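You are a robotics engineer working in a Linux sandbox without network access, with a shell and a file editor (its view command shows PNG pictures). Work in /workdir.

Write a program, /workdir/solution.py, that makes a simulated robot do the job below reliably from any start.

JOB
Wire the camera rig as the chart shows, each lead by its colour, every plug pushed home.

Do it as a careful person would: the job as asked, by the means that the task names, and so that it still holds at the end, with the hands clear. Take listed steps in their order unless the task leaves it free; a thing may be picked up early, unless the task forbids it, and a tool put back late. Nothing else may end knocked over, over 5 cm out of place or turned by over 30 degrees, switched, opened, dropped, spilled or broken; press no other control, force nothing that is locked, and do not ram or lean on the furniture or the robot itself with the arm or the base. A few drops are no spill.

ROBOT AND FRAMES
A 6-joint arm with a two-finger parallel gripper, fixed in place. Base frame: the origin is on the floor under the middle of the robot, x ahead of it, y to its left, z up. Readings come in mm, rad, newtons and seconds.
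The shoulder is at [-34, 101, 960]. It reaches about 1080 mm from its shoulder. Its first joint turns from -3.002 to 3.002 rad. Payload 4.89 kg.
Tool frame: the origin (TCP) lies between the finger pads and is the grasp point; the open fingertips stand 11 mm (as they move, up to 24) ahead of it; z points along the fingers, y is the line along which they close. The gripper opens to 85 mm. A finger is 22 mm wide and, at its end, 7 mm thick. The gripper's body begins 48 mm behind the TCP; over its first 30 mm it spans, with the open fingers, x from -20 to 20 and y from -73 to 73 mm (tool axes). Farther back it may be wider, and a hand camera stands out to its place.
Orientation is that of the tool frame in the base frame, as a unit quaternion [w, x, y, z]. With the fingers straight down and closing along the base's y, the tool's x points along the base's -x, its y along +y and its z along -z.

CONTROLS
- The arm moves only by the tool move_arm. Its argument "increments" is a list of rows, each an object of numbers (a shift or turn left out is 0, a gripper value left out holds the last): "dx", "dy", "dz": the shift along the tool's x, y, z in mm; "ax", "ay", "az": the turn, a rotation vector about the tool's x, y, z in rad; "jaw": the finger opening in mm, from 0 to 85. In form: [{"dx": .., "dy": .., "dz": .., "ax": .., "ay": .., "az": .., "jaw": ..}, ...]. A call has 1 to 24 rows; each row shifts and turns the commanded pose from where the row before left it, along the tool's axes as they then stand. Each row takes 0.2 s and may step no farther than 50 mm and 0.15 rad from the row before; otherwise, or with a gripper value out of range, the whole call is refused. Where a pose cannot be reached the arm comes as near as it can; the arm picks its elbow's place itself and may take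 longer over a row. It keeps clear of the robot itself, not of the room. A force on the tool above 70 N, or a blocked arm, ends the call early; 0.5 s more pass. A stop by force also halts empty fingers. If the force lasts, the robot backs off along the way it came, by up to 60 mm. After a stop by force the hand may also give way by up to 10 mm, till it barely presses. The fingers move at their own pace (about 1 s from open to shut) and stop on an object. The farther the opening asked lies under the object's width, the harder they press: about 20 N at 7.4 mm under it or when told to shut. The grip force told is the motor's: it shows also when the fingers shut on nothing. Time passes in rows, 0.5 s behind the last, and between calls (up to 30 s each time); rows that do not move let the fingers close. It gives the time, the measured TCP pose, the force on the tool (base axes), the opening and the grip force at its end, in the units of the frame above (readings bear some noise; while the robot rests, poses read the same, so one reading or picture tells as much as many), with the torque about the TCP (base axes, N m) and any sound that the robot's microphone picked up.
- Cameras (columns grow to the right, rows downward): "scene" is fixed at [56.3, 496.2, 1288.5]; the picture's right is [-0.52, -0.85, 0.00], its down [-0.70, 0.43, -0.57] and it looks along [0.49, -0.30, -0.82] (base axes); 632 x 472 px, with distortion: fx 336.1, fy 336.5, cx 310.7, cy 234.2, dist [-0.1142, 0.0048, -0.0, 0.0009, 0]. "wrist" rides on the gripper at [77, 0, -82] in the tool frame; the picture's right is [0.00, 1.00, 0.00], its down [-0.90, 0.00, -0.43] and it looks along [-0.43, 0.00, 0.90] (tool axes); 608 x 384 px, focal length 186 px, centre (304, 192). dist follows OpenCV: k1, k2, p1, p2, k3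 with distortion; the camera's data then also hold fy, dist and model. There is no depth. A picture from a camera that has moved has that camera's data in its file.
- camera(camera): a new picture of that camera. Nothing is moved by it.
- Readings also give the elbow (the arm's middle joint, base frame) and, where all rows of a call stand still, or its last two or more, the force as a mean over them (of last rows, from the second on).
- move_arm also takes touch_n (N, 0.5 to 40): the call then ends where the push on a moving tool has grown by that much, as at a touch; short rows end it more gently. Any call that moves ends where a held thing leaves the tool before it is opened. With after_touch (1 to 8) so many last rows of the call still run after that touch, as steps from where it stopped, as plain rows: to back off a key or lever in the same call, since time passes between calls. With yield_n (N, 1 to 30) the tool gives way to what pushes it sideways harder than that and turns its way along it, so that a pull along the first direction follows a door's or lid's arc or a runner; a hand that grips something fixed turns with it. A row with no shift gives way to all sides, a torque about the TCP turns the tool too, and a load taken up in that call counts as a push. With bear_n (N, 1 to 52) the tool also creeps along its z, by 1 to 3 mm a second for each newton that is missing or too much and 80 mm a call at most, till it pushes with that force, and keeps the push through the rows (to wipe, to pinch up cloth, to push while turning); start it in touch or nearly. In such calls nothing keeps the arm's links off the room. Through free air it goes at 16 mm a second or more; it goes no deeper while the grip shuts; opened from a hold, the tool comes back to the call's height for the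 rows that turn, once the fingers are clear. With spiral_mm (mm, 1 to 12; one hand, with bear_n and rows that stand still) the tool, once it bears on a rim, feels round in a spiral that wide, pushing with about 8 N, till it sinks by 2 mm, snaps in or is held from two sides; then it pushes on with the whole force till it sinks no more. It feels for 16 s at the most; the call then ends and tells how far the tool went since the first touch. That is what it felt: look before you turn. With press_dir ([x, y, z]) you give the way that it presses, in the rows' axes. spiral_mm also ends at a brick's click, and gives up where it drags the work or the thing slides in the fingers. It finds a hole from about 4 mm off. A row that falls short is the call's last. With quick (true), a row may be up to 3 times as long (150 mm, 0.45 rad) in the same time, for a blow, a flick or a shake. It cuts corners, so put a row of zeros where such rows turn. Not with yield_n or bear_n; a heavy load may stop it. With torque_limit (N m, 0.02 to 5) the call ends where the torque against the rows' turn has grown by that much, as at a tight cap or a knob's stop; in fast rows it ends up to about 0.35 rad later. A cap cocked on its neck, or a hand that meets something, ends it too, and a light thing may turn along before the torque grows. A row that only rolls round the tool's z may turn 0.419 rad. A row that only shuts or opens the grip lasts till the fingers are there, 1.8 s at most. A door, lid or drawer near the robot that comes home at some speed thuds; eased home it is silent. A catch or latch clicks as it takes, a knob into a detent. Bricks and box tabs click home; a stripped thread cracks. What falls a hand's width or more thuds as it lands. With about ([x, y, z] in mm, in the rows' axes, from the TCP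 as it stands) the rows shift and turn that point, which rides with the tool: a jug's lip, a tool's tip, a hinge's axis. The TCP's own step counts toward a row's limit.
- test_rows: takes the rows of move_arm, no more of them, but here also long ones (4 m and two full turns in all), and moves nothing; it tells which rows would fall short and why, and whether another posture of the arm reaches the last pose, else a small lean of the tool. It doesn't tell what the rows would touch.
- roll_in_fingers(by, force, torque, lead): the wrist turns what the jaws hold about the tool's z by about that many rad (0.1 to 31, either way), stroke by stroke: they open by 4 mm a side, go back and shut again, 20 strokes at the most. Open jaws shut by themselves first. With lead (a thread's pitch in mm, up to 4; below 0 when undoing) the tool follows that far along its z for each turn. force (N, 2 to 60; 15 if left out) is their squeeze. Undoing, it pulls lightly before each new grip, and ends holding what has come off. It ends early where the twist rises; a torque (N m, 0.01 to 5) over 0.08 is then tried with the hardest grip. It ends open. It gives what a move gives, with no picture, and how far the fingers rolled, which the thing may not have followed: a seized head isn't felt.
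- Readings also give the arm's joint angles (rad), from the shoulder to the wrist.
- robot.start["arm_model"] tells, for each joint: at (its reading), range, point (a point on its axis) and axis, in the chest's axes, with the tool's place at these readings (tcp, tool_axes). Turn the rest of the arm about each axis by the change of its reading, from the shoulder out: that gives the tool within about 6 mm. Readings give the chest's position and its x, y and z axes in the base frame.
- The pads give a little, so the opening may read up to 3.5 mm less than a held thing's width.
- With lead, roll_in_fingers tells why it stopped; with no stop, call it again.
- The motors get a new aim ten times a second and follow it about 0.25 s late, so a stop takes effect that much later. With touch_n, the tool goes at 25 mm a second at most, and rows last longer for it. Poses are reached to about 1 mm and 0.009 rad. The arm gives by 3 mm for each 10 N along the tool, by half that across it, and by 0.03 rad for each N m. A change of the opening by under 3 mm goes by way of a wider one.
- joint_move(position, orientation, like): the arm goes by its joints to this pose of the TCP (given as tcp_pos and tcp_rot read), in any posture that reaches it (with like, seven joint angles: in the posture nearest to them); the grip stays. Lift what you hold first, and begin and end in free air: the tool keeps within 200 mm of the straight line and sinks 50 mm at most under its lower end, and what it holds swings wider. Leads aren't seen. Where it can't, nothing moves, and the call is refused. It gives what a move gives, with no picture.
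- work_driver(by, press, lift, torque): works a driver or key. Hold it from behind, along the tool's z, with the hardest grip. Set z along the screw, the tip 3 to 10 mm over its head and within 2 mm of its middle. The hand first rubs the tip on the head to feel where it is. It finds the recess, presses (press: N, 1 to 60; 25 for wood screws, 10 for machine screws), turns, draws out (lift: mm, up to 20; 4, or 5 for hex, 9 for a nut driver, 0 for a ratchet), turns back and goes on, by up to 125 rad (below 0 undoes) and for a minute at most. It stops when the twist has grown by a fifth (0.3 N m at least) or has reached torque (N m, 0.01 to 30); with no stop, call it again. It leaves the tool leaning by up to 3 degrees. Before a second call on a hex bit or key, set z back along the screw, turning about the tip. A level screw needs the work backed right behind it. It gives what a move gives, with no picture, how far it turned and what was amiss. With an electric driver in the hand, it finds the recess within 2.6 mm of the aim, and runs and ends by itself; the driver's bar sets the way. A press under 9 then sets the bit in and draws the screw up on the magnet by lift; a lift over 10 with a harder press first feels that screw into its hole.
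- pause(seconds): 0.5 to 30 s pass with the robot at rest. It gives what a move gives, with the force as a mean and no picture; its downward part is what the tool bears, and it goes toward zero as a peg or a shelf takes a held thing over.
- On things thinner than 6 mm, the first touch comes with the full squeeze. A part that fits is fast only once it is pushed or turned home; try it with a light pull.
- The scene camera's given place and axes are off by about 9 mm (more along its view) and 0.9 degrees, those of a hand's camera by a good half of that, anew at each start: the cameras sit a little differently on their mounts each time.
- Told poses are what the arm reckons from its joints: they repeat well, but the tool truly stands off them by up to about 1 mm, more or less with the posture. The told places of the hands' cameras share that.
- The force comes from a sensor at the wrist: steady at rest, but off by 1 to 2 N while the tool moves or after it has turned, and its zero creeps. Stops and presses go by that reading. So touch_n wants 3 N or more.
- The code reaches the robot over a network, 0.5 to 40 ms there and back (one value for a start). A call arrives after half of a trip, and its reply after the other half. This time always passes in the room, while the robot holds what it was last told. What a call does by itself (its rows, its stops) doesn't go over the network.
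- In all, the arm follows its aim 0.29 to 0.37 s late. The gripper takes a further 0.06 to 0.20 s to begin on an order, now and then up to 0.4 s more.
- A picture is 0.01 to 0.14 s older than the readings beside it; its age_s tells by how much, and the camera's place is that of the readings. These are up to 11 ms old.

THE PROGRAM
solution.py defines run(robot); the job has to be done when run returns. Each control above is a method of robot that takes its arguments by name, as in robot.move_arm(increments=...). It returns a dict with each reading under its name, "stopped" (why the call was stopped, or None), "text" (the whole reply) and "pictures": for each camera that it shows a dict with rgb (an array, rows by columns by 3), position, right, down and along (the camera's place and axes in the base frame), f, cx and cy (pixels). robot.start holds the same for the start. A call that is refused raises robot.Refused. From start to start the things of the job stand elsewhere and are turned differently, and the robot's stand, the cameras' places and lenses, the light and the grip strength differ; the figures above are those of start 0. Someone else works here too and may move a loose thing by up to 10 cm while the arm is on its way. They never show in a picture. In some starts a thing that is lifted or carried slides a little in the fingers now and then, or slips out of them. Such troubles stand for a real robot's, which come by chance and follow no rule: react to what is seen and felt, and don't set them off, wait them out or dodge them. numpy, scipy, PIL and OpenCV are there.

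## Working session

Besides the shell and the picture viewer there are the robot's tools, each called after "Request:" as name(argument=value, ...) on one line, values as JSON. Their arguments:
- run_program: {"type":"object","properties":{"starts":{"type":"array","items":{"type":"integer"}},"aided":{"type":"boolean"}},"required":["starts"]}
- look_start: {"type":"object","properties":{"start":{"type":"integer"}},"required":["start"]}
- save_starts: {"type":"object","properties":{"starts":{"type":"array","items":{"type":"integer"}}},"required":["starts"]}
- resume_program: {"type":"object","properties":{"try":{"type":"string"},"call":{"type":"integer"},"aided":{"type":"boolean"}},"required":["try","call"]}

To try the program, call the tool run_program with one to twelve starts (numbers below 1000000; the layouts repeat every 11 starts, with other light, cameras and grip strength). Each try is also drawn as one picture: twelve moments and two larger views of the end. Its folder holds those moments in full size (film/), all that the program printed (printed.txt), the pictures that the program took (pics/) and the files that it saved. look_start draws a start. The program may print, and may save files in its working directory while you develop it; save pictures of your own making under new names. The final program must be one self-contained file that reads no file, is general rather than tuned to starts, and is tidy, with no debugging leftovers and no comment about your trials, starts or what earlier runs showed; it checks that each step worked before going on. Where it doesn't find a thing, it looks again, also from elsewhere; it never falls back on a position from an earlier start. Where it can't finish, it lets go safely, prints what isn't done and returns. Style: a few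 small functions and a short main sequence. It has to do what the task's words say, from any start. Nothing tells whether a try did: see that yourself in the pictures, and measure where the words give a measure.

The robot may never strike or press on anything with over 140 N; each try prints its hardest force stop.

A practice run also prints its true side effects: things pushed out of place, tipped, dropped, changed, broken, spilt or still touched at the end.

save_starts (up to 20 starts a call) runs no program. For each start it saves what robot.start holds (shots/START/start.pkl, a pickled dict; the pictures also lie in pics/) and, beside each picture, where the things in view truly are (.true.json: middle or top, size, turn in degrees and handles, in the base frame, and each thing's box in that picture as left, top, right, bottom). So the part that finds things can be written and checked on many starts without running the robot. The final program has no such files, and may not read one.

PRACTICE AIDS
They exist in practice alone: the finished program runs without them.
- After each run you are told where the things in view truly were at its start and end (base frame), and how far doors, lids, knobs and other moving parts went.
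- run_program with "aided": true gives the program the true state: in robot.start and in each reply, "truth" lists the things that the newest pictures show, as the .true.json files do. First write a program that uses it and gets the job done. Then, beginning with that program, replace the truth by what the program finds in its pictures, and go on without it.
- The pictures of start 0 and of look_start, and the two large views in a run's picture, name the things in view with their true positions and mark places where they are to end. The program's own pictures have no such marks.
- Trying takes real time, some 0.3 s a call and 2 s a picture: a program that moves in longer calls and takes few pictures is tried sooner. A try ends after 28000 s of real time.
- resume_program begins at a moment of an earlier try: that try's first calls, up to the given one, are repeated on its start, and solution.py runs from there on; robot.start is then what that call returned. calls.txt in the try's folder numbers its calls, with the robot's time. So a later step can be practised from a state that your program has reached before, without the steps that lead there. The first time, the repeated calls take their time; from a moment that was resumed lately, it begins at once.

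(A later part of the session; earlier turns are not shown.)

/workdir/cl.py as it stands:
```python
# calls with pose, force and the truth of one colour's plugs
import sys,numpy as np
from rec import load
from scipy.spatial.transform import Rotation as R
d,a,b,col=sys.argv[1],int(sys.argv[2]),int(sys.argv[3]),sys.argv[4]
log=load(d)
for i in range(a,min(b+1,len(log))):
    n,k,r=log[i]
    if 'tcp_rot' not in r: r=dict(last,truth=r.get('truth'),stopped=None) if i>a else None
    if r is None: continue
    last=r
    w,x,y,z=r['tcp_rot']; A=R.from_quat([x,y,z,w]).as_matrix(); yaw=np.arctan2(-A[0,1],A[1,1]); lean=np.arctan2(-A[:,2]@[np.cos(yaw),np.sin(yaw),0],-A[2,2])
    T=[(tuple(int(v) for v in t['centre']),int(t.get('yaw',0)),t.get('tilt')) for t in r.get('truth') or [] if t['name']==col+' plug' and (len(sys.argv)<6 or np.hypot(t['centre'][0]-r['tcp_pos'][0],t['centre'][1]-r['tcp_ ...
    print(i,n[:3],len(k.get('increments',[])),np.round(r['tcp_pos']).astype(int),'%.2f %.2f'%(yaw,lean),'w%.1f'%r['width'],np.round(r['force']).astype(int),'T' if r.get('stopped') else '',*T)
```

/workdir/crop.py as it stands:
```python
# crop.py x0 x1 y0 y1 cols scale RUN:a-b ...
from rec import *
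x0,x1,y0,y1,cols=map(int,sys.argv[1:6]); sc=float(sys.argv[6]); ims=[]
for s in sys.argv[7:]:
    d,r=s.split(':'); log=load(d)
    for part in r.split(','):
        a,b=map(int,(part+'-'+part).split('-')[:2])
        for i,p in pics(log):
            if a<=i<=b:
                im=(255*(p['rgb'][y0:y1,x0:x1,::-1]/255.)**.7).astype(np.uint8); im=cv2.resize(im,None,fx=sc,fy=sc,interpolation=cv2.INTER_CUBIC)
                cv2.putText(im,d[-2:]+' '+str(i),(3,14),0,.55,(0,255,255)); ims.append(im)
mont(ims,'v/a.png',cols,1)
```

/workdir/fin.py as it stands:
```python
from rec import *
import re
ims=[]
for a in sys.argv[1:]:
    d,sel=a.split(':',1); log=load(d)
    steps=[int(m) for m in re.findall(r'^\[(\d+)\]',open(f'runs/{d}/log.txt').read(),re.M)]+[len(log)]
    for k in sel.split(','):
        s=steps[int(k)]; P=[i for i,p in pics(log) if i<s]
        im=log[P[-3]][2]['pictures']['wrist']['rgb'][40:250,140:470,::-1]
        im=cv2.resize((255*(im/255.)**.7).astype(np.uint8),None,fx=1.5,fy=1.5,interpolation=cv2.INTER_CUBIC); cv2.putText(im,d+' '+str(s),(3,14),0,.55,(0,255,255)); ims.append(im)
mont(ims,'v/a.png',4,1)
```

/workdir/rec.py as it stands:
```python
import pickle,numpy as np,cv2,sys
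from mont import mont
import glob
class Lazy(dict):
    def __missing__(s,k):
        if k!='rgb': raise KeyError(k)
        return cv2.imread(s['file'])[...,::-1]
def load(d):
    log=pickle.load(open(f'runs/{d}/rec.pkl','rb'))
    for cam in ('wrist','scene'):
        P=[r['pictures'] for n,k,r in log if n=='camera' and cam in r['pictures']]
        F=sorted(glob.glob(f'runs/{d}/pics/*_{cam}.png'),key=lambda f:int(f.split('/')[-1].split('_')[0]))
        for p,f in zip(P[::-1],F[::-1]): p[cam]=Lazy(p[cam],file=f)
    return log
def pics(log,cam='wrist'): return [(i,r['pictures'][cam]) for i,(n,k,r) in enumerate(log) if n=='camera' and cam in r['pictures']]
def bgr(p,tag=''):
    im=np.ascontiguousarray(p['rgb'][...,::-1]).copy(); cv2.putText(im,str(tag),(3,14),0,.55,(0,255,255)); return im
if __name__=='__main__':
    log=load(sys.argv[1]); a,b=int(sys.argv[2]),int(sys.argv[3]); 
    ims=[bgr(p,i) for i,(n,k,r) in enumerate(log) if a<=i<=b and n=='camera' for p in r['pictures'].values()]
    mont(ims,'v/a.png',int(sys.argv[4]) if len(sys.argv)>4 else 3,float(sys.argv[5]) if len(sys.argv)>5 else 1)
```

```bash
cd /workdir && python cl.py 015_start25 246 300 yellow; python cl.py 015_start25 262 286 blue | cut -c1-200;  sed -n '/^\[246\]/,/^\[306\]/p' runs/015_start25/log.txt
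```

```text
246 mov 24 [677 362 844] -2.55 -0.00 w22.8 [2 2 3]  ((754, 340, 747), -54, 90) ((828, 171, 816), 112, 1)
247 mov 2 [678 361 801] -2.55 0.00 w22.8 [3 1 2]  ((754, 340, 747), -54, 90) ((828, 171, 816), 112, 1)
248 cam 0 [678 361 801] -2.55 0.00 w22.8 [3 1 2]  ((754, 340, 747), -54, 90) ((828, 171, 816), 112, 1)
249 mov 24 [816 321 801] 0.34 0.00 w22.8 [0 0 0]  ((754, 340, 747), -54, 90) ((828, 171, 816), 112, 1)
250 mov 4 [827 317 801] 0.59 0.00 w22.8 [ 0 -1  1]  ((754, 340, 747), -54, 90) ((828, 171, 816), 112, 1)
251 cam 0 [827 317 801] 0.59 0.00 w22.8 [ 0 -1  1]  ((754, 340, 747), -54, 90) ((828, 171, 816), 112, 1)
252 mov 24 [745 330 819] -2.28 0.00 w22.8 [3 1 2]  ((754, 340, 747), -54, 90) ((828, 171, 816), 112, 1)
253 mov 12 [738 330 797] -2.53 0.92 w22.8 [1 2 3]  ((754, 340, 747), -54, 90) ((828, 171, 816), 112, 0)
254 cam 0 [738 330 797] -2.53 0.92 w22.8 [1 2 3]  ((754, 340, 747), -54, 90) ((828, 171, 816), 112, 0)
255 mov 1 [739 330 783] -2.53 0.92 w22.8 [1 2 3]  ((754, 340, 747), -54, 90) ((828, 171, 816), 112, 0)
256 mov 4 [739 330 767] -2.53 0.92 w22.8 [0 0 0]  ((754, 340, 747), -54, 90) ((828, 171, 816), 112, 0)
257 mov 1 [739 330 766] -2.53 0.92 w14.0 [0 0 1]  ((755, 341, 747), -55, 90) ((828, 171, 816), 112, 0)
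258 cam 0 [739 330 766] -2.53 0.92 w14.0 [0 0 1]  ((755, 341, 747), -55, 90) ((828, 171, 816), 112, 0)
259 mov 1 [739 330 766] -2.53 0.92 w27.1 [0 0 0]  ((757, 339, 749), -56, 90) ((828, 171, 816), 112, 0)
260 mov 5 [722 318 837] -2.53 0.92 w27.1 [ 0  0 -1]  ((757, 339, 749), -56, 90) ((828, 171, 816), 112, 0)
261 mov 11 [751 339 797] -2.52 0.00 w22.8 [ 2 -1 -1]  ((757, 339, 749), -56, 90) ((828, 171, 816), 112, 0)
262 cam 0 [751 339 797] -2.52 0.00 w22.8 [ 2 -1 -1]  ((757, 339, 749), -56, 90) ((828, 171, 816), 112, 0)
263 mov 1 [752 338 784] -2.52 0.00 w22.8 [ 2 -1 -1]  ((757, 339, 749), -56, 90) ((828, 171, 816), 112, 0)
264 mov 4 [752 338 768] -2.52 0.00 w22.8 [0 0 0]  ((757, 339, 749), -56, 90) ((828, 171, 816), 112, 0)
265 mov 1 [752 338 768] -2.52 0.00 w14.0 [0 0 0]  ((756, 340, 747), -54, 90) ((828, 171, 816), 112, 0)
266 cam 0 [752 338 768] -2.52 0.00 w14.0 [0 0 0]  ((756, 340, 747), -54, 90) ((828, 171, 816), 112, 0)
267 mov 7 [785 397 778] -2.53 0.01 w14.0 [ 0 -4  0]  ((789, 399, 757), -55, 90) ((828, 171, 816), 113, 0)
268 mov 3 [786 398 768] -2.53 0.01 w14.0 [ 0 -3  3]  ((790, 400, 747), -55, 90) ((828, 171, 816), 113, 0)
269 mov 1 [786 397 769] -2.53 0.01 w18.4 [ 0 -1  1]  ((793, 404, 747), -44, 90) ((828, 171, 816), 113, 0)
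270 mov 15 [772 391 765] -2.52 0.92 w17.9 [-1  1  1]  ((793, 412, 749), -30, 90) ((828, 171, 816), 113, 0)
271 mov 1 [772 388 764] -2.52 0.92 w17.9 [1 1 0]  ((794, 410, 749), -29, 91) ((828, 171, 816), 113, 0)
272 mov 1 [772 388 764] -2.52 0.92 w15.2 [0 1 1]  ((796, 410, 748), -38, 90) ((828, 171, 816), 113, 0)
273 cam 0 [772 388 764] -2.52 0.92 w15.2 [0 1 1]  ((796, 410, 748), -38, 90) ((828, 171, 816), 113, 0)
274 mov 1 [772 388 764] -2.52 0.92 w24.8 [0 0 0]  ((796, 409, 750), -29, 91) ((828, 171, 816), 113, 0)
275 mov 4 [781 401 764] -2.52 0.92 w25.3 [ 0 -2  0]  ((800, 417, 750), -29, 90) ((828, 171, 816), 113, 0)
276 mov 1 [781 401 764] -2.52 0.92 w14.5 [ 0 -1  0]  ((806, 419, 747), -51, 90) ((828, 171, 816), 113, 0)
277 cam 0 [781 401 764] -2.52 0.92 w14.5 [ 0 -1  0]  ((806, 419, 747), -51, 90) ((828, 171, 816), 113, 0)
278 mov 1 [781 401 765] -2.52 0.92 w25.3 [ 0 -1  0]  ((806, 419, 749), -34, 90) ((828, 171, 816), 113, 0)
279 mov 3 [790 410 766] -2.52 0.92 w25.3 [ 0 -2  1]  ((808, 424, 748), -30, 90) ((828, 171, 816), 113, 0)
280 mov 1 [790 409 765] -2.52 0.92 w14.5 [ 0 -1  2]  ((812, 425, 747), -52, 90) ((828, 171, 816), 113, 0)
281 cam 0 [790 409 765] -2.52 0.92 w14.5 [ 0 -1  2]  ((812, 425, 747), -52, 90) ((828, 171, 816), 113, 0)
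282 mov 24 [761 344 915] -1.31 0.25 w14.0 [ 0 -1 -1]  ((758, 353, 884), 16, 52) ((828, 171, 816), 113, 0)
283 mov 24 [726 266 999] 0.15 -0.55 w14.0 [ 1 -2 -3]  ((742, 267, 971), 97, 6) ((828, 171, 816), 113, 0)
284 mov 8 [ 716  130 1068] 0.15 -0.55 w14.0 [ 1 -2 -2]  ((732, 131, 1040), 97, 6) ((828, 171, 816), 113, 0)
285 cam 0 [ 716  130 1068] 0.15 -0.55 w14.0 [ 1 -2 -2]  ((732, 131, 1040), 97, 6) ((828, 171, 816), 113, 0)
286 mov 13 [678 104 867] -0.00 -0.65 w14.0 [ 1 -2 -2]  ((697, 103, 841), 88, 2) ((828, 171, 816), 113, 0)
287 cam 0 [678 104 867] -0.00 -0.65 w14.0 [ 1 -2 -2]  ((697, 103, 841), 88, 2) ((828, 171, 816), 113, 0)
288 mov 2 [679 104 850] -0.00 -0.65 w14.0 [ 1 -2 -2]  ((698, 104, 823), 88, 2) ((828, 171, 816), 113, 0)
289 mov 3 [679 103 838] -0.00 -0.65 w14.0 [0 0 0]  ((698, 102, 811), 88, 2) ((828, 171, 816), 113, 0)
290 mov 3 [679 102 821] 0.00 -0.69 w14.0 [0 0 0] T ((698, 102, 796), 89, 1) ((828, 171, 816), 113, 0)
291 cam 0 [679 102 821] 0.00 -0.69 w14.0 [0 0 0]  ((698, 102, 796), 89, 1) ((828, 171, 816), 113, 0)
292 mov 1 [678 102 821] 0.00 -0.69 w22.8 [0 0 0]  ((698, 102, 796), 89, 1) ((828, 171, 816), 113, 0)
293 mov 5 [663 102 895] 0.00 -0.69 w23.2 [ 0  0 -1]  ((698, 102, 796), 89, 1) ((828, 171, 816), 113, 0)
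294 cam 0 [663 102 895] 0.00 -0.69 w23.2 [ 0  0 -1]  ((698, 102, 796), 89, 1) ((828, 171, 816), 113, 0)
295 mov 11 [772 379 969] -0.00 0.15 w22.8 [0 0 0]  ((698, 102, 796), 89, 1) ((828, 171, 816), 113, 0)
296 mov 2 [774 379 968] -0.00 0.15 w85.1 [0 0 0]  ((698, 102, 796), 89, 1) ((828, 171, 816), 113, 0)
297 cam 0 [774 379 968] -0.00 0.15 w85.1 [0 0 0]  ((698, 102, 796), 89, 1) ((828, 171, 816), 113, 0)
298 mov 5 [773 378 969] -0.00 -0.35 w85.1 [0 0 0]  ((698, 102, 796), 89, 1) ((828, 171, 816), 113, 0)
299 cam 0 [773 378 969] -0.00 -0.35 w85.1 [0 0 0]  ((698, 102, 796), 89, 1) ((828, 171, 816), 113, 0)
300 mov 8 [774  79 970] 0.01 -0.00 w85.1 [0 0 0]  ((698, 102, 796), 89, 1) ((828, 171, 816), 113, 0)
263 mov 1 [752 338 784] -2.52 0.00 w22.8 [ 2 -1 -1]  ((698, 202, 798), -90, 1) ((828, 219, 818), 90, 0)
264 mov 4 [752 338 768] -2.52 0.00 w22.8 [0 0 0]  ((698, 202, 798), -90, 1) ((828, 219, 818), 90, 0)
265 mov 1 [752 338 768] -2.52 0.00 w14.0 [0 0 0]  ((698, 202, 798), -90, 1) ((828, 219, 818), 90, 0)
266 cam 0 [752 338 768] -2.52 0.00 w14.0 [0 0 0]  ((698, 202, 798), -90, 1) ((828, 219, 818), 90, 0)
267 mov 7 [785 397 778] -2.53 0.01 w14.0 [ 0 -4  0]  ((697, 224, 794), -151, 83) ((828, 225, 819), 91, 18)
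268 mov 3 [786 398 768] -2.53 0.01 w14.0 [ 0 -3  3]  ((697, 227, 794), -168, 90) ((828, 225, 819), 91, 20)
269 mov 1 [786 397 769] -2.53 0.01 w18.4 [ 0 -1  1]  ((697, 228, 794), -165, 90) ((828, 225, 820), 91, 19)
270 mov 15 [772 391 765] -2.52 0.92 w17.9 [-1  1  1]  ((699, 229, 793), -153, 90) ((828, 224, 820), 90, 16)
271 mov 1 [772 388 764] -2.52 0.92 w17.9 [1 1 0]  ((700, 229, 793), -151, 90) ((828, 224, 820), 90, 16)
272 mov 1 [772 388 764] -2.52 0.92 w15.2 [0 1 1]  ((700, 229, 793), -151, 90) ((828, 224, 820), 90, 15)
273 cam 0 [772 388 764] -2.52 0.92 w15.2 [0 1 1]  ((700, 229, 793), -151, 90) ((828, 224, 820), 90, 15)
274 mov 1 [772 388 764] -2.52 0.92 w24.8 [0 0 0]  ((700, 229, 793), -150, 90) ((828, 224, 820), 90, 15)
275 mov 4 [781 401 764] -2.52 0.92 w25.3 [ 0 -2  0]  ((708, 232, 792), -165, 90) ((828, 224, 820), 90, 17)
276 mov 1 [781 401 764] -2.52 0.92 w14.5 [ 0 -1  0]  ((712, 240, 791), -164, 90) ((828, 225, 820), 90, 17)
277 cam 0 [781 401 764] -2.52 0.92 w14.5 [ 0 -1  0]  ((712, 240, 791), -164, 90) ((828, 225, 820), 90, 17)
278 mov 1 [781 401 765] -2.52 0.92 w25.3 [ 0 -1  0]  ((710, 241, 793), -173, 98) ((828, 224, 820), 90, 16)
279 mov 3 [790 410 766] -2.52 0.92 w25.3 [ 0 -2  1]  ((717, 258, 760), -141, 99) ((828, 225, 820), 90, 17)
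280 mov 1 [790 409 765] -2.52 0.92 w14.5 [ 0 -1  2]  ((719, 259, 759), -141, 103) ((828, 225, 820), 90, 17)
281 cam 0 [790 409 765] -2.52 0.92 w14.5 [ 0 -1  2]  ((719, 259, 759), -141, 103) ((828, 225, 820), 90, 17)
282 mov 24 [761 344 915] -1.31 0.25 w14.0 [ 0 -1 -1]  ((742, 245, 771), -123, 47) ((828, 223, 820), 90, 12)
283 mov 24 [726 266 999] 0.15 -0.55 w14.0 [ 1 -2 -3]  ((776, 259, 825), 75, 33) ((828, 223, 820), 90, 12)
284 mov 8 [ 716  130 1068] 0.15 -0.55 w14.0 [ 1 -2 -2]  ((729, 115, 898), 116, 46) ((732, 135, 827), -53, 30)
285 cam 0 [ 716  130 1068] 0.15 -0.55 w14.0 [ 1 -2 -2]  ((729, 115, 898), 116, 45) ((732, 135, 827), -52, 30)
286 mov 13 [678 104 867] -0.00 -0.65 w14.0 [ 1 -2 -2]  ((751, 136, 762), 50, 79) ((716, 144, 792), 100, 94)
[246] 428s [0, 5, 6, 7, 9]
   o-48 o-37 y76 p20 p9
   seen yellow [751.6 339.8 745.8  35.2   2.6  -5.5] m0.156 1.00
   crowd 0.00 0.04
   lean 0.92
   again [ 0.7 -0.6  0. ] 0.67
   again [0.8 1.  0. ] 0.60
   no grip [-0.   0.1 -0.4  0.   0. ] 14.0
   crowd 0.00 0.05
   shift (False, [787.0, 399.0], 35, 0.92)
   again [ 0.2 -2.1  0. ] 0.67
   again [1.8 1.1 0. ] 1.00
   [267] HEARD pop
   again [14.4  4.9  0. ] 1.00
   again [12.6  2.1  0. ] 1.00
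   again [8.6 1.6 0. ] 1.00
   [284] HEARD pop
   square True
   in 2 yaw 0.00 snap depth 14.2 sank 6.8 [-0.2 -1. ] 14.0
   not standing blue 6
   not standing blue 0
[306] 529s [2, 5, 7, 9]
```

```bash
cd /workdir && python crop.py 100 508 0 300 3 1.2 015_start25:224-226,236-251,254,258
```

```text
(no output)
```

View /workdir/v/a.png

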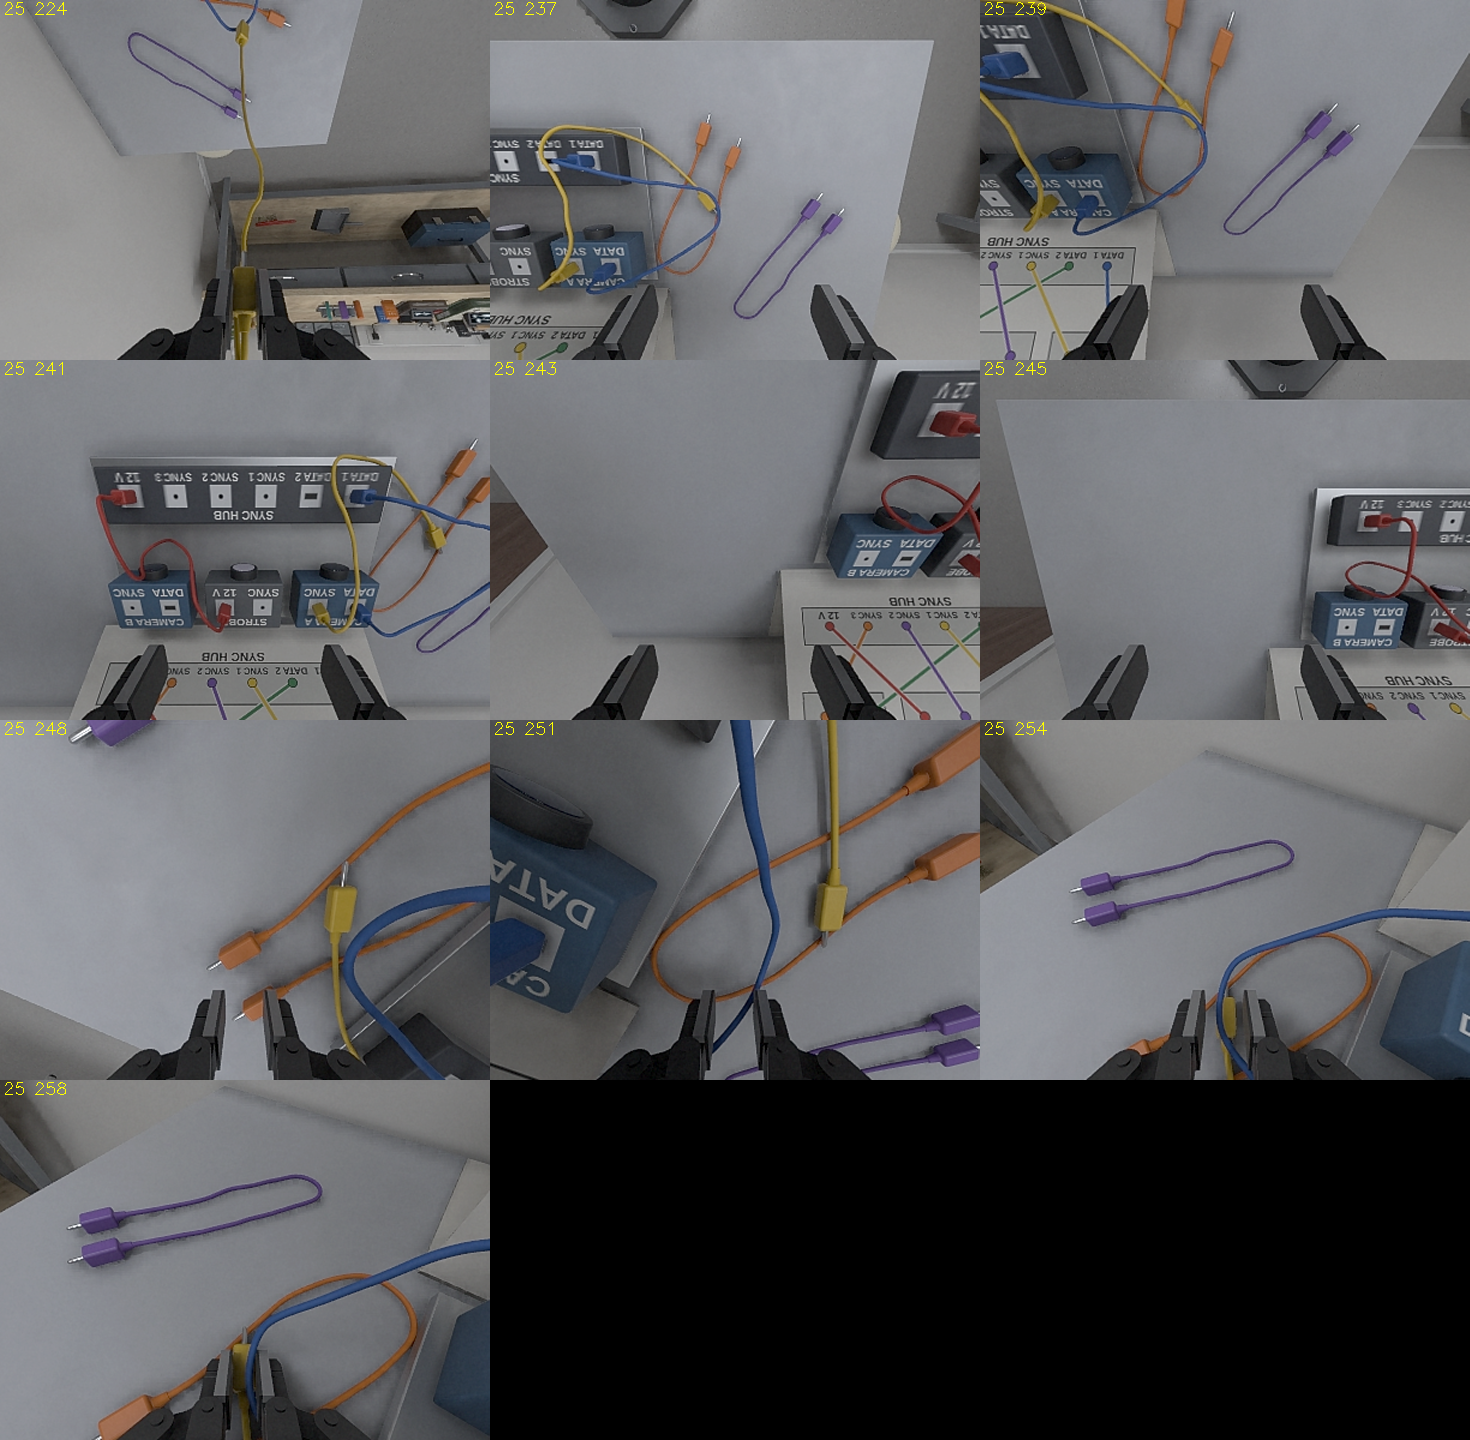

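```bash
cd /workdir && python fin.py 015_start22:2,4,6,8,10,-1 015_start24:2,4,6,8,10,-1  015_start27:2,4,6,8,10,-1 015_start31:2,4,6,8,10,-1
```

```text
(no output)
```

View /workdir/v/a.png

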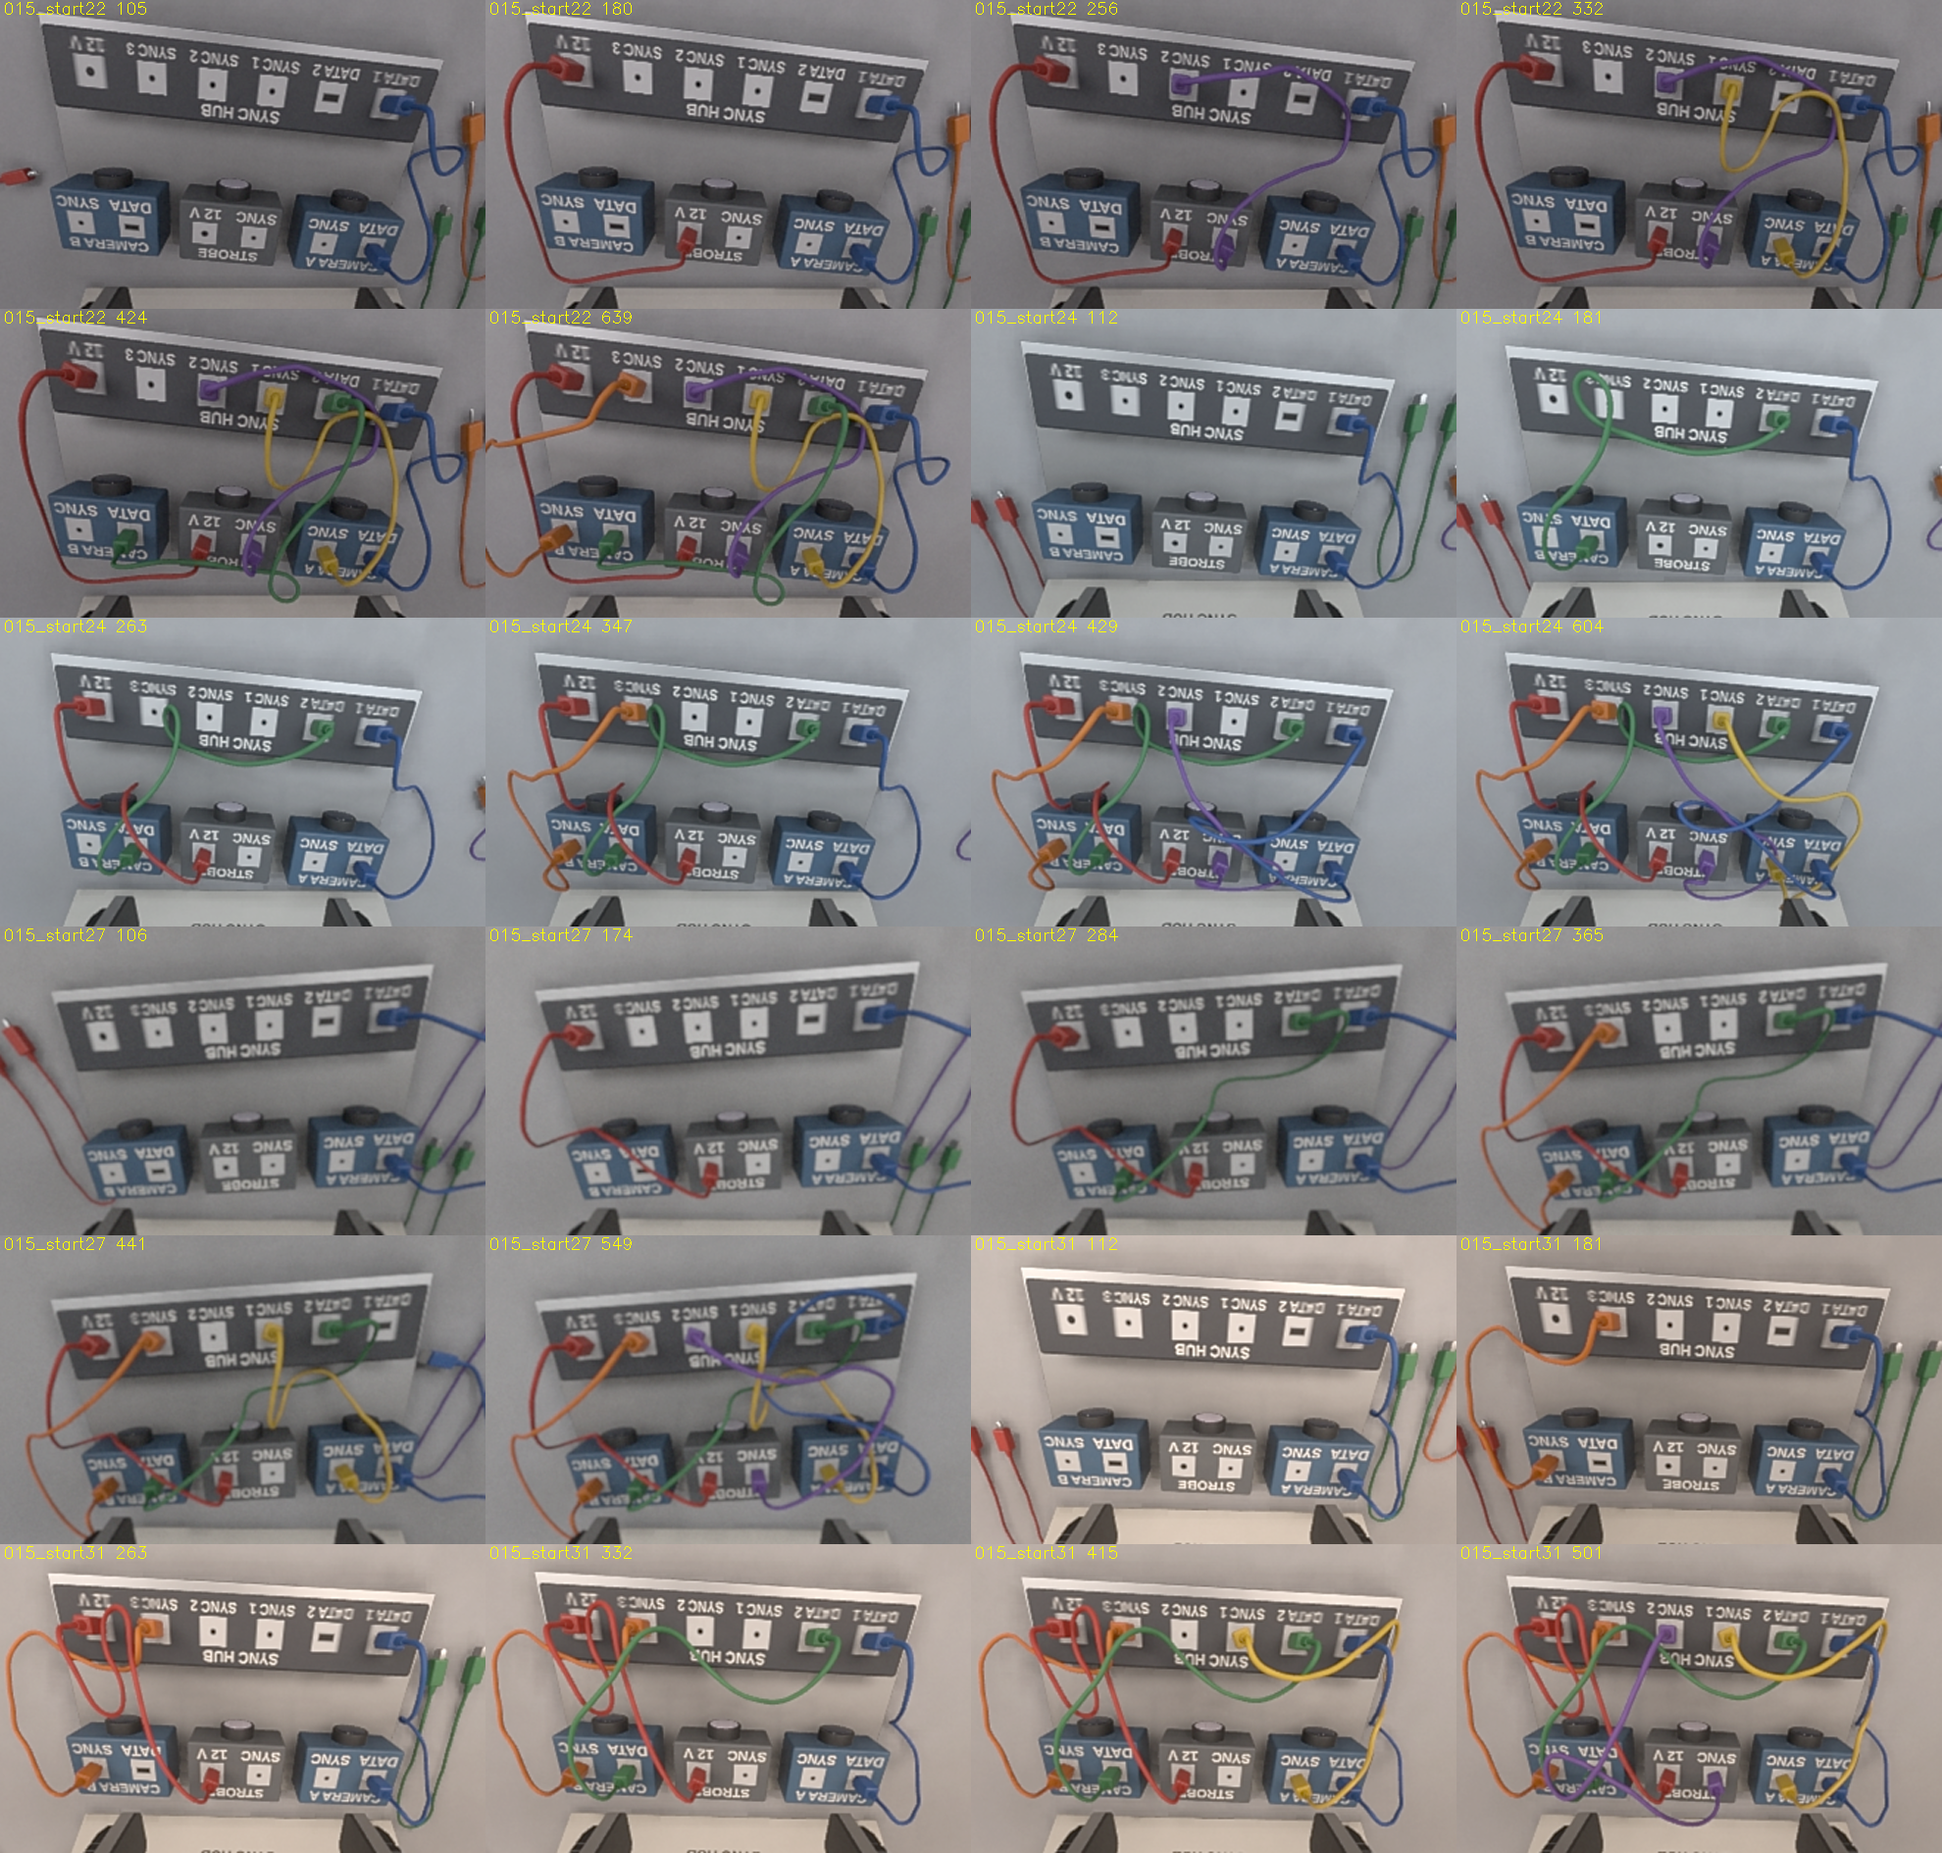

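```bash
cd /workdir && python crop.py 154 454 40 280 4 1.6 015_start24:341-343,365-380,386-410,411-426,445-480,520-546
```

```text
(no output)
```

View /workdir/v/a.png

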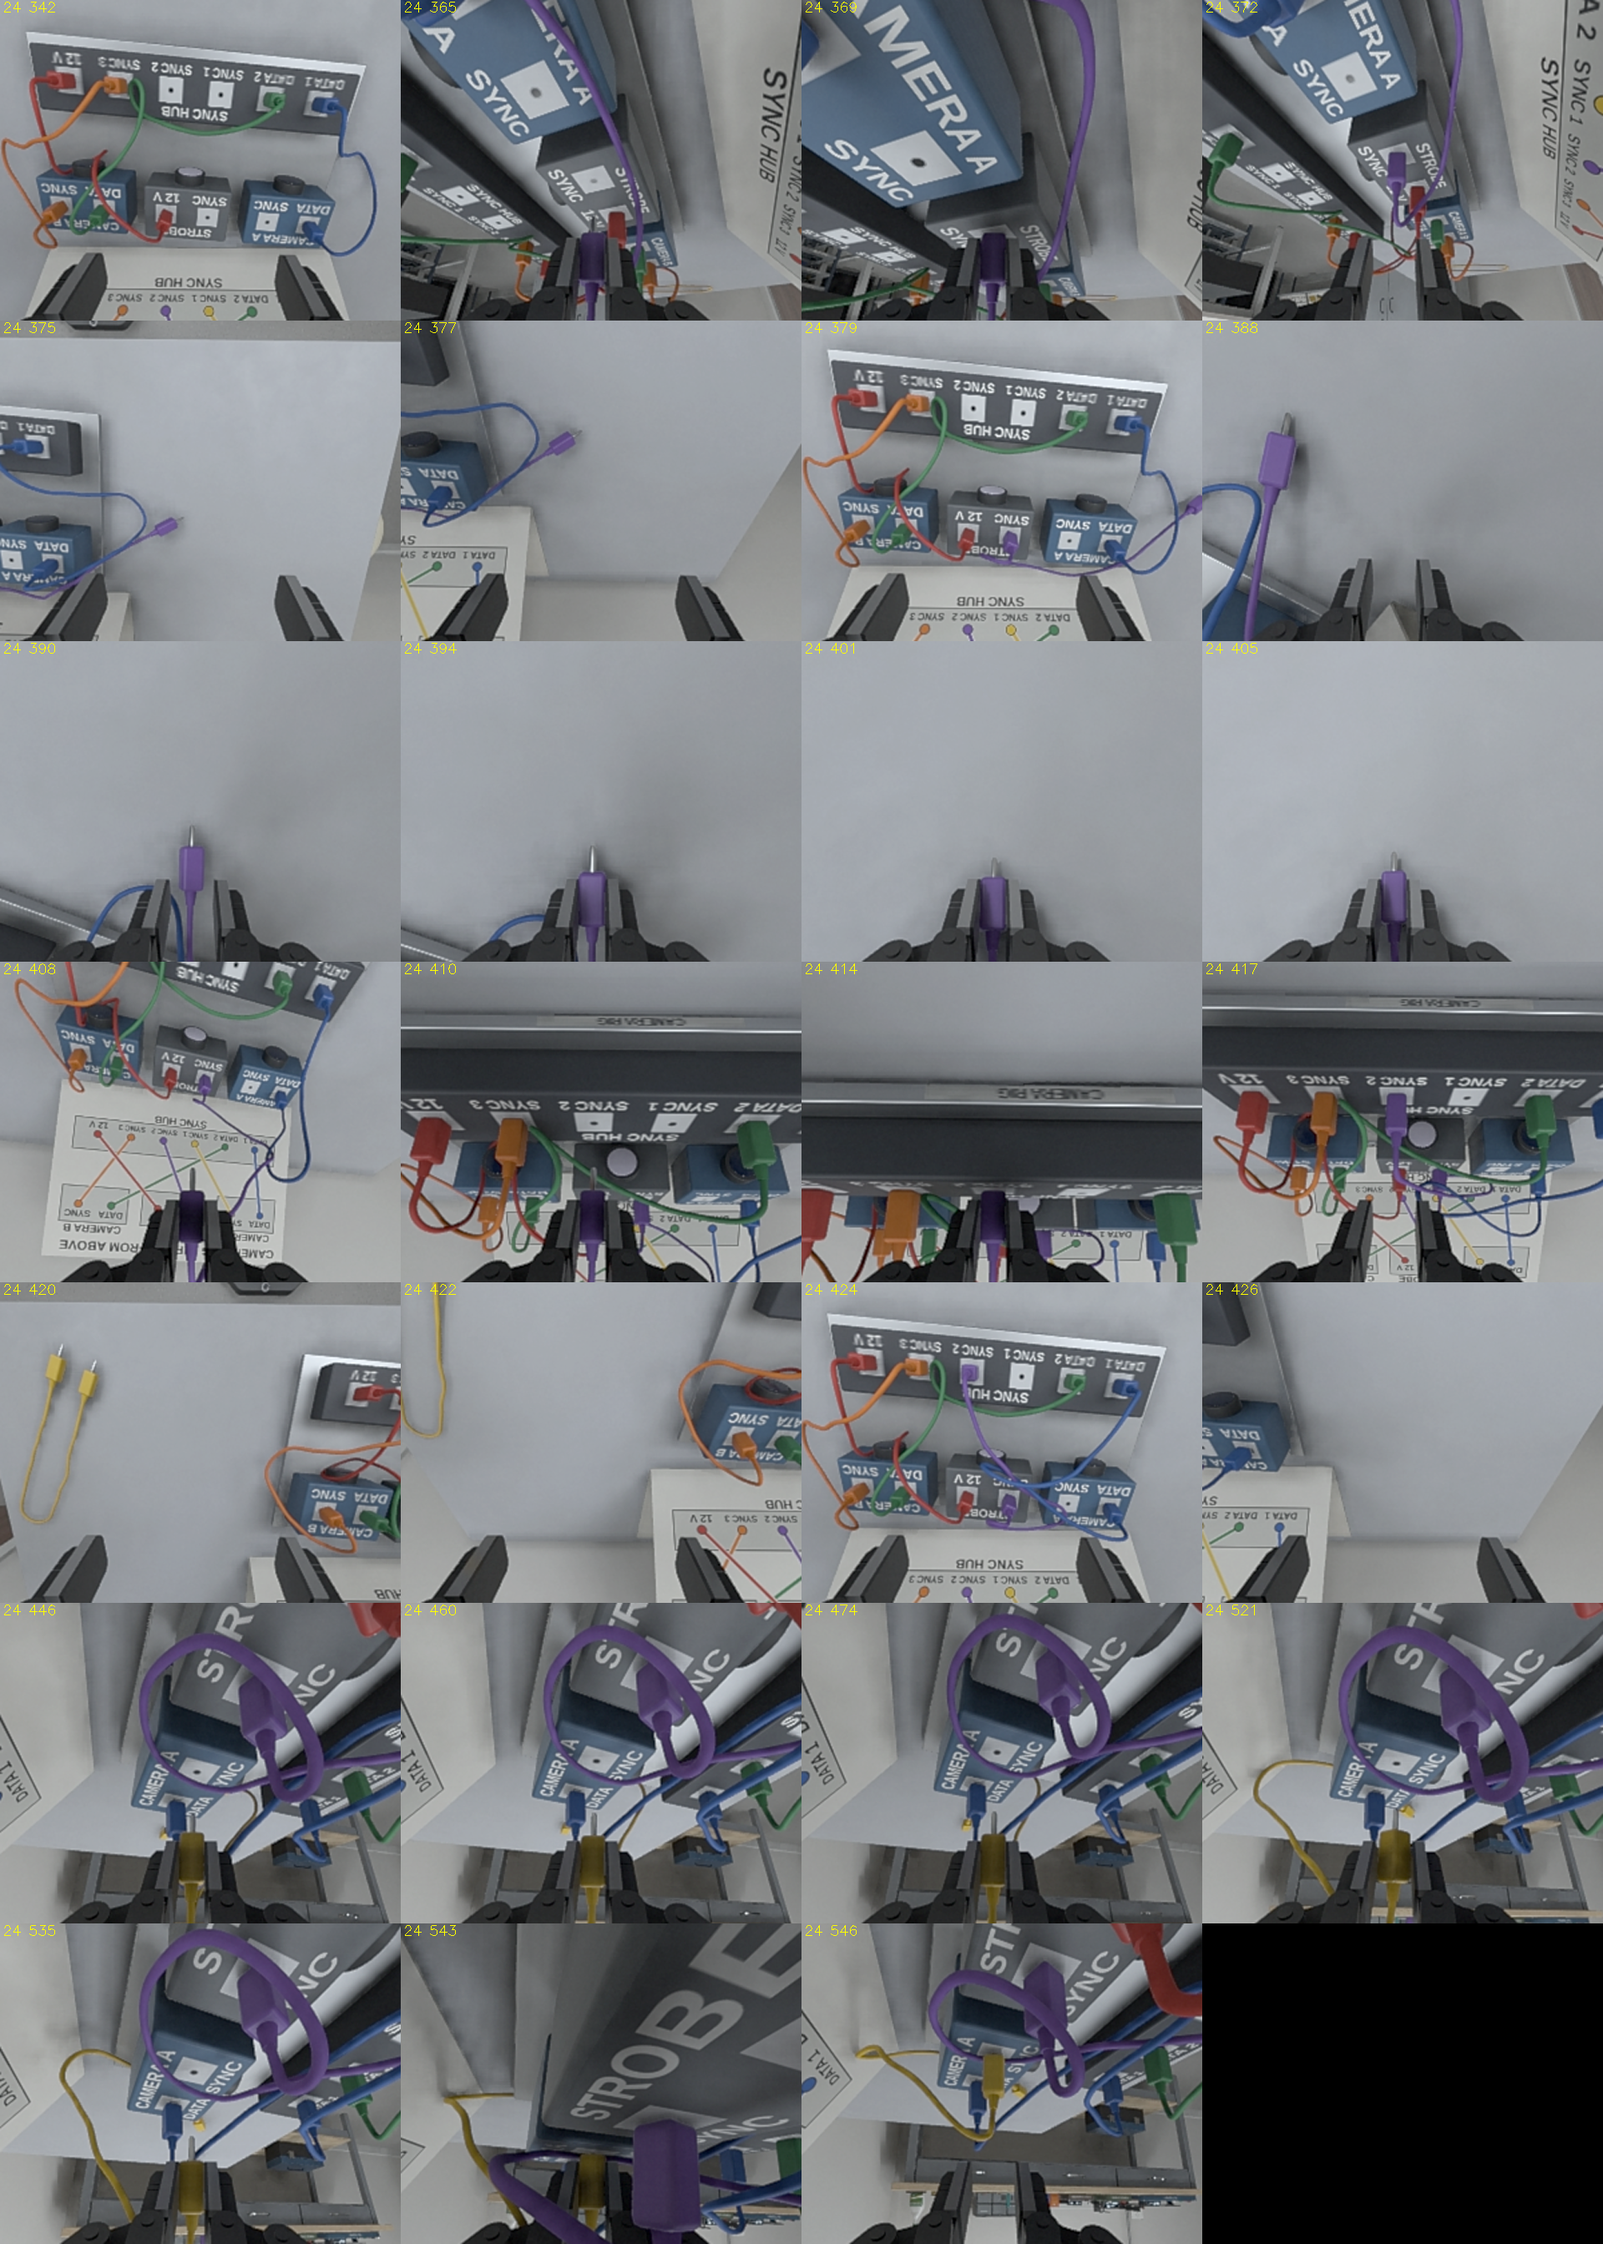

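```bash
cd /workdir && ls -lt *.py | head -12; cat exp.py | head -60; python lg.py 014_start16 014_start20 | grep -n "FAIL\|sq?" | cut -c1-330; cat mk.sh
```

```text
-rw-r--r-- 1 agent agent 68321 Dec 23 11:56 solution.py
-rw-r--r-- 1 agent agent  1122 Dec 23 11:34 t17.py
-rw-r--r-- 1 agent agent   253 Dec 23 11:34 ed.py
-rw-r--r-- 1 agent agent   506 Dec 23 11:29 sq.py
-rw-r--r-- 1 agent agent  1126 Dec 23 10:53 tr2.py
-rw-r--r-- 1 agent agent  1252 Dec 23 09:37 t16.py
-rw-r--r-- 1 agent agent   565 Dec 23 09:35 fin.py
-rw-r--r-- 1 agent agent   543 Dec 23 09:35 pv.py
-rw-r--r-- 1 agent agent  1006 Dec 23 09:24 exp.py
-rw-r--r-- 1 agent agent   591 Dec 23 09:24 crop.py
-rw-r--r-- 1 agent agent  1018 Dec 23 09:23 cl.py
-rw-r--r-- 1 agent agent   585 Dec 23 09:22 tr.py


def run(robot):
    np.set_printoptions(suppress=True, precision=1, linewidth=200)
    arm = Arm(robot)
    pose = raised(arm.pose, -32)
    arm.look()
    def at(x, y, z): return pose + [x, y, z, 0, 0]
    arm.move(at(6, 0, 10), step=15)
    arm.move(at(6, 0, -3), step=4, touch_n=4)
    z = arm.place[2] - pose[2]
    print("touch", z, arm.reply["force"])
    way = []
    for a in np.arange(1, 24) * np.pi / 6:
        r = min(6 + a * 2.6, 26)
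        way.append(at(r * np.cos(a), min(r, 19) * np.sin(a), z))
    rows = arm.rows(way)
    arm.read(robot.move_arm(increments=rows, bear_n=3, press_dir=(-arm.axes[2]).tolist()))
    print("swept", arm.place - pose[:3], arm.reply["force"], arm.stop, arm.reply["clock"], arm.width)
    arm.look()
    arm.move(raised(arm.pose, 3), at(0, 0, 4), step=15)
    arm.look()
    arm.move(at(0, 0, 2), step=4, touch_n=6)
    arm.feel_in()
    print(arm.reply.get("heard"), arm.place - pose[:3], arm.reply.get("the tool went since the first touch"))
    arm.look()
6:150 n2 bl(699,-147,747,166,-0,-3) L0.92 in0y-1.6FAIL d8.4 s8.1 in0y-1.6OK
10:312 n5 gr(683,424,747,105,2,-8) >701,449,105,L0.8 a(-11,-1) a(-5,-1) sq? in10y1.6OK
12:390 n7 ye(691,398,756,79,32,-9) >641,425,44,L0.8 T a(3,1) a(4,-1) sq? in7y2.0FAIL d10.5 s6.4 in7y2.0OK
14:470 n9 re(650,-203,748,-91,9,6) >629,-187,-91,L0.8 T in9y0.4FAIL d9.1 s7.4 in9y0.4FAIL d8.3 s2.4 in9y0.4FAIL d12.1 s3.9 sq? in9y0.4FAIL d13.4 s3.1 sq? in9y0.4FAIL d18.6 s5.2 in9y0.4FAIL d18.8 s0.3
16:562 n9 re(692,-164,747,167,-1,-1) L0.92 sq? in9y0.4FAIL d5.4 s5.7 in9y0.4FAIL d3.9 s2.1 in9y0.4OK
17:602 n10 or(594,512,747,-149,0,-0) >533,497,-149,L0.8 T a(-4,1) a(-3,2) sq? in4y1.6OK |[632] HEARD pop |not standing red 5
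21:731 n11 re(560,-180,750,-52,6,-21) >557,-187,-52,L0.92 T a(-4,0) a(-2,1) sq? in9y1.2OK
27:133 n3 or(648,292,748,101,6,-3) >545,279,67,L1.05 T a(4,3) a(7,2) sq? in11y2.0FAIL d8.6 s10.7 in11y2.0FAIL d9.9 s5.3 in11y2.0OK
35:463 n11 pu(660,-270,747,-85,1,3) >641,-249,-85,L0.8 T a(2,0) sq? in8y-2.0OK
cat src/[a-z]_*.py src/dev.py > solution.py; python3 -m pyflakes solution.py 2>/dev/null | grep -v "REC\|traceback\|'time'\|redefinition"; python3 -c "import ast;ast.parse(open('solution.py').read())"; date
```

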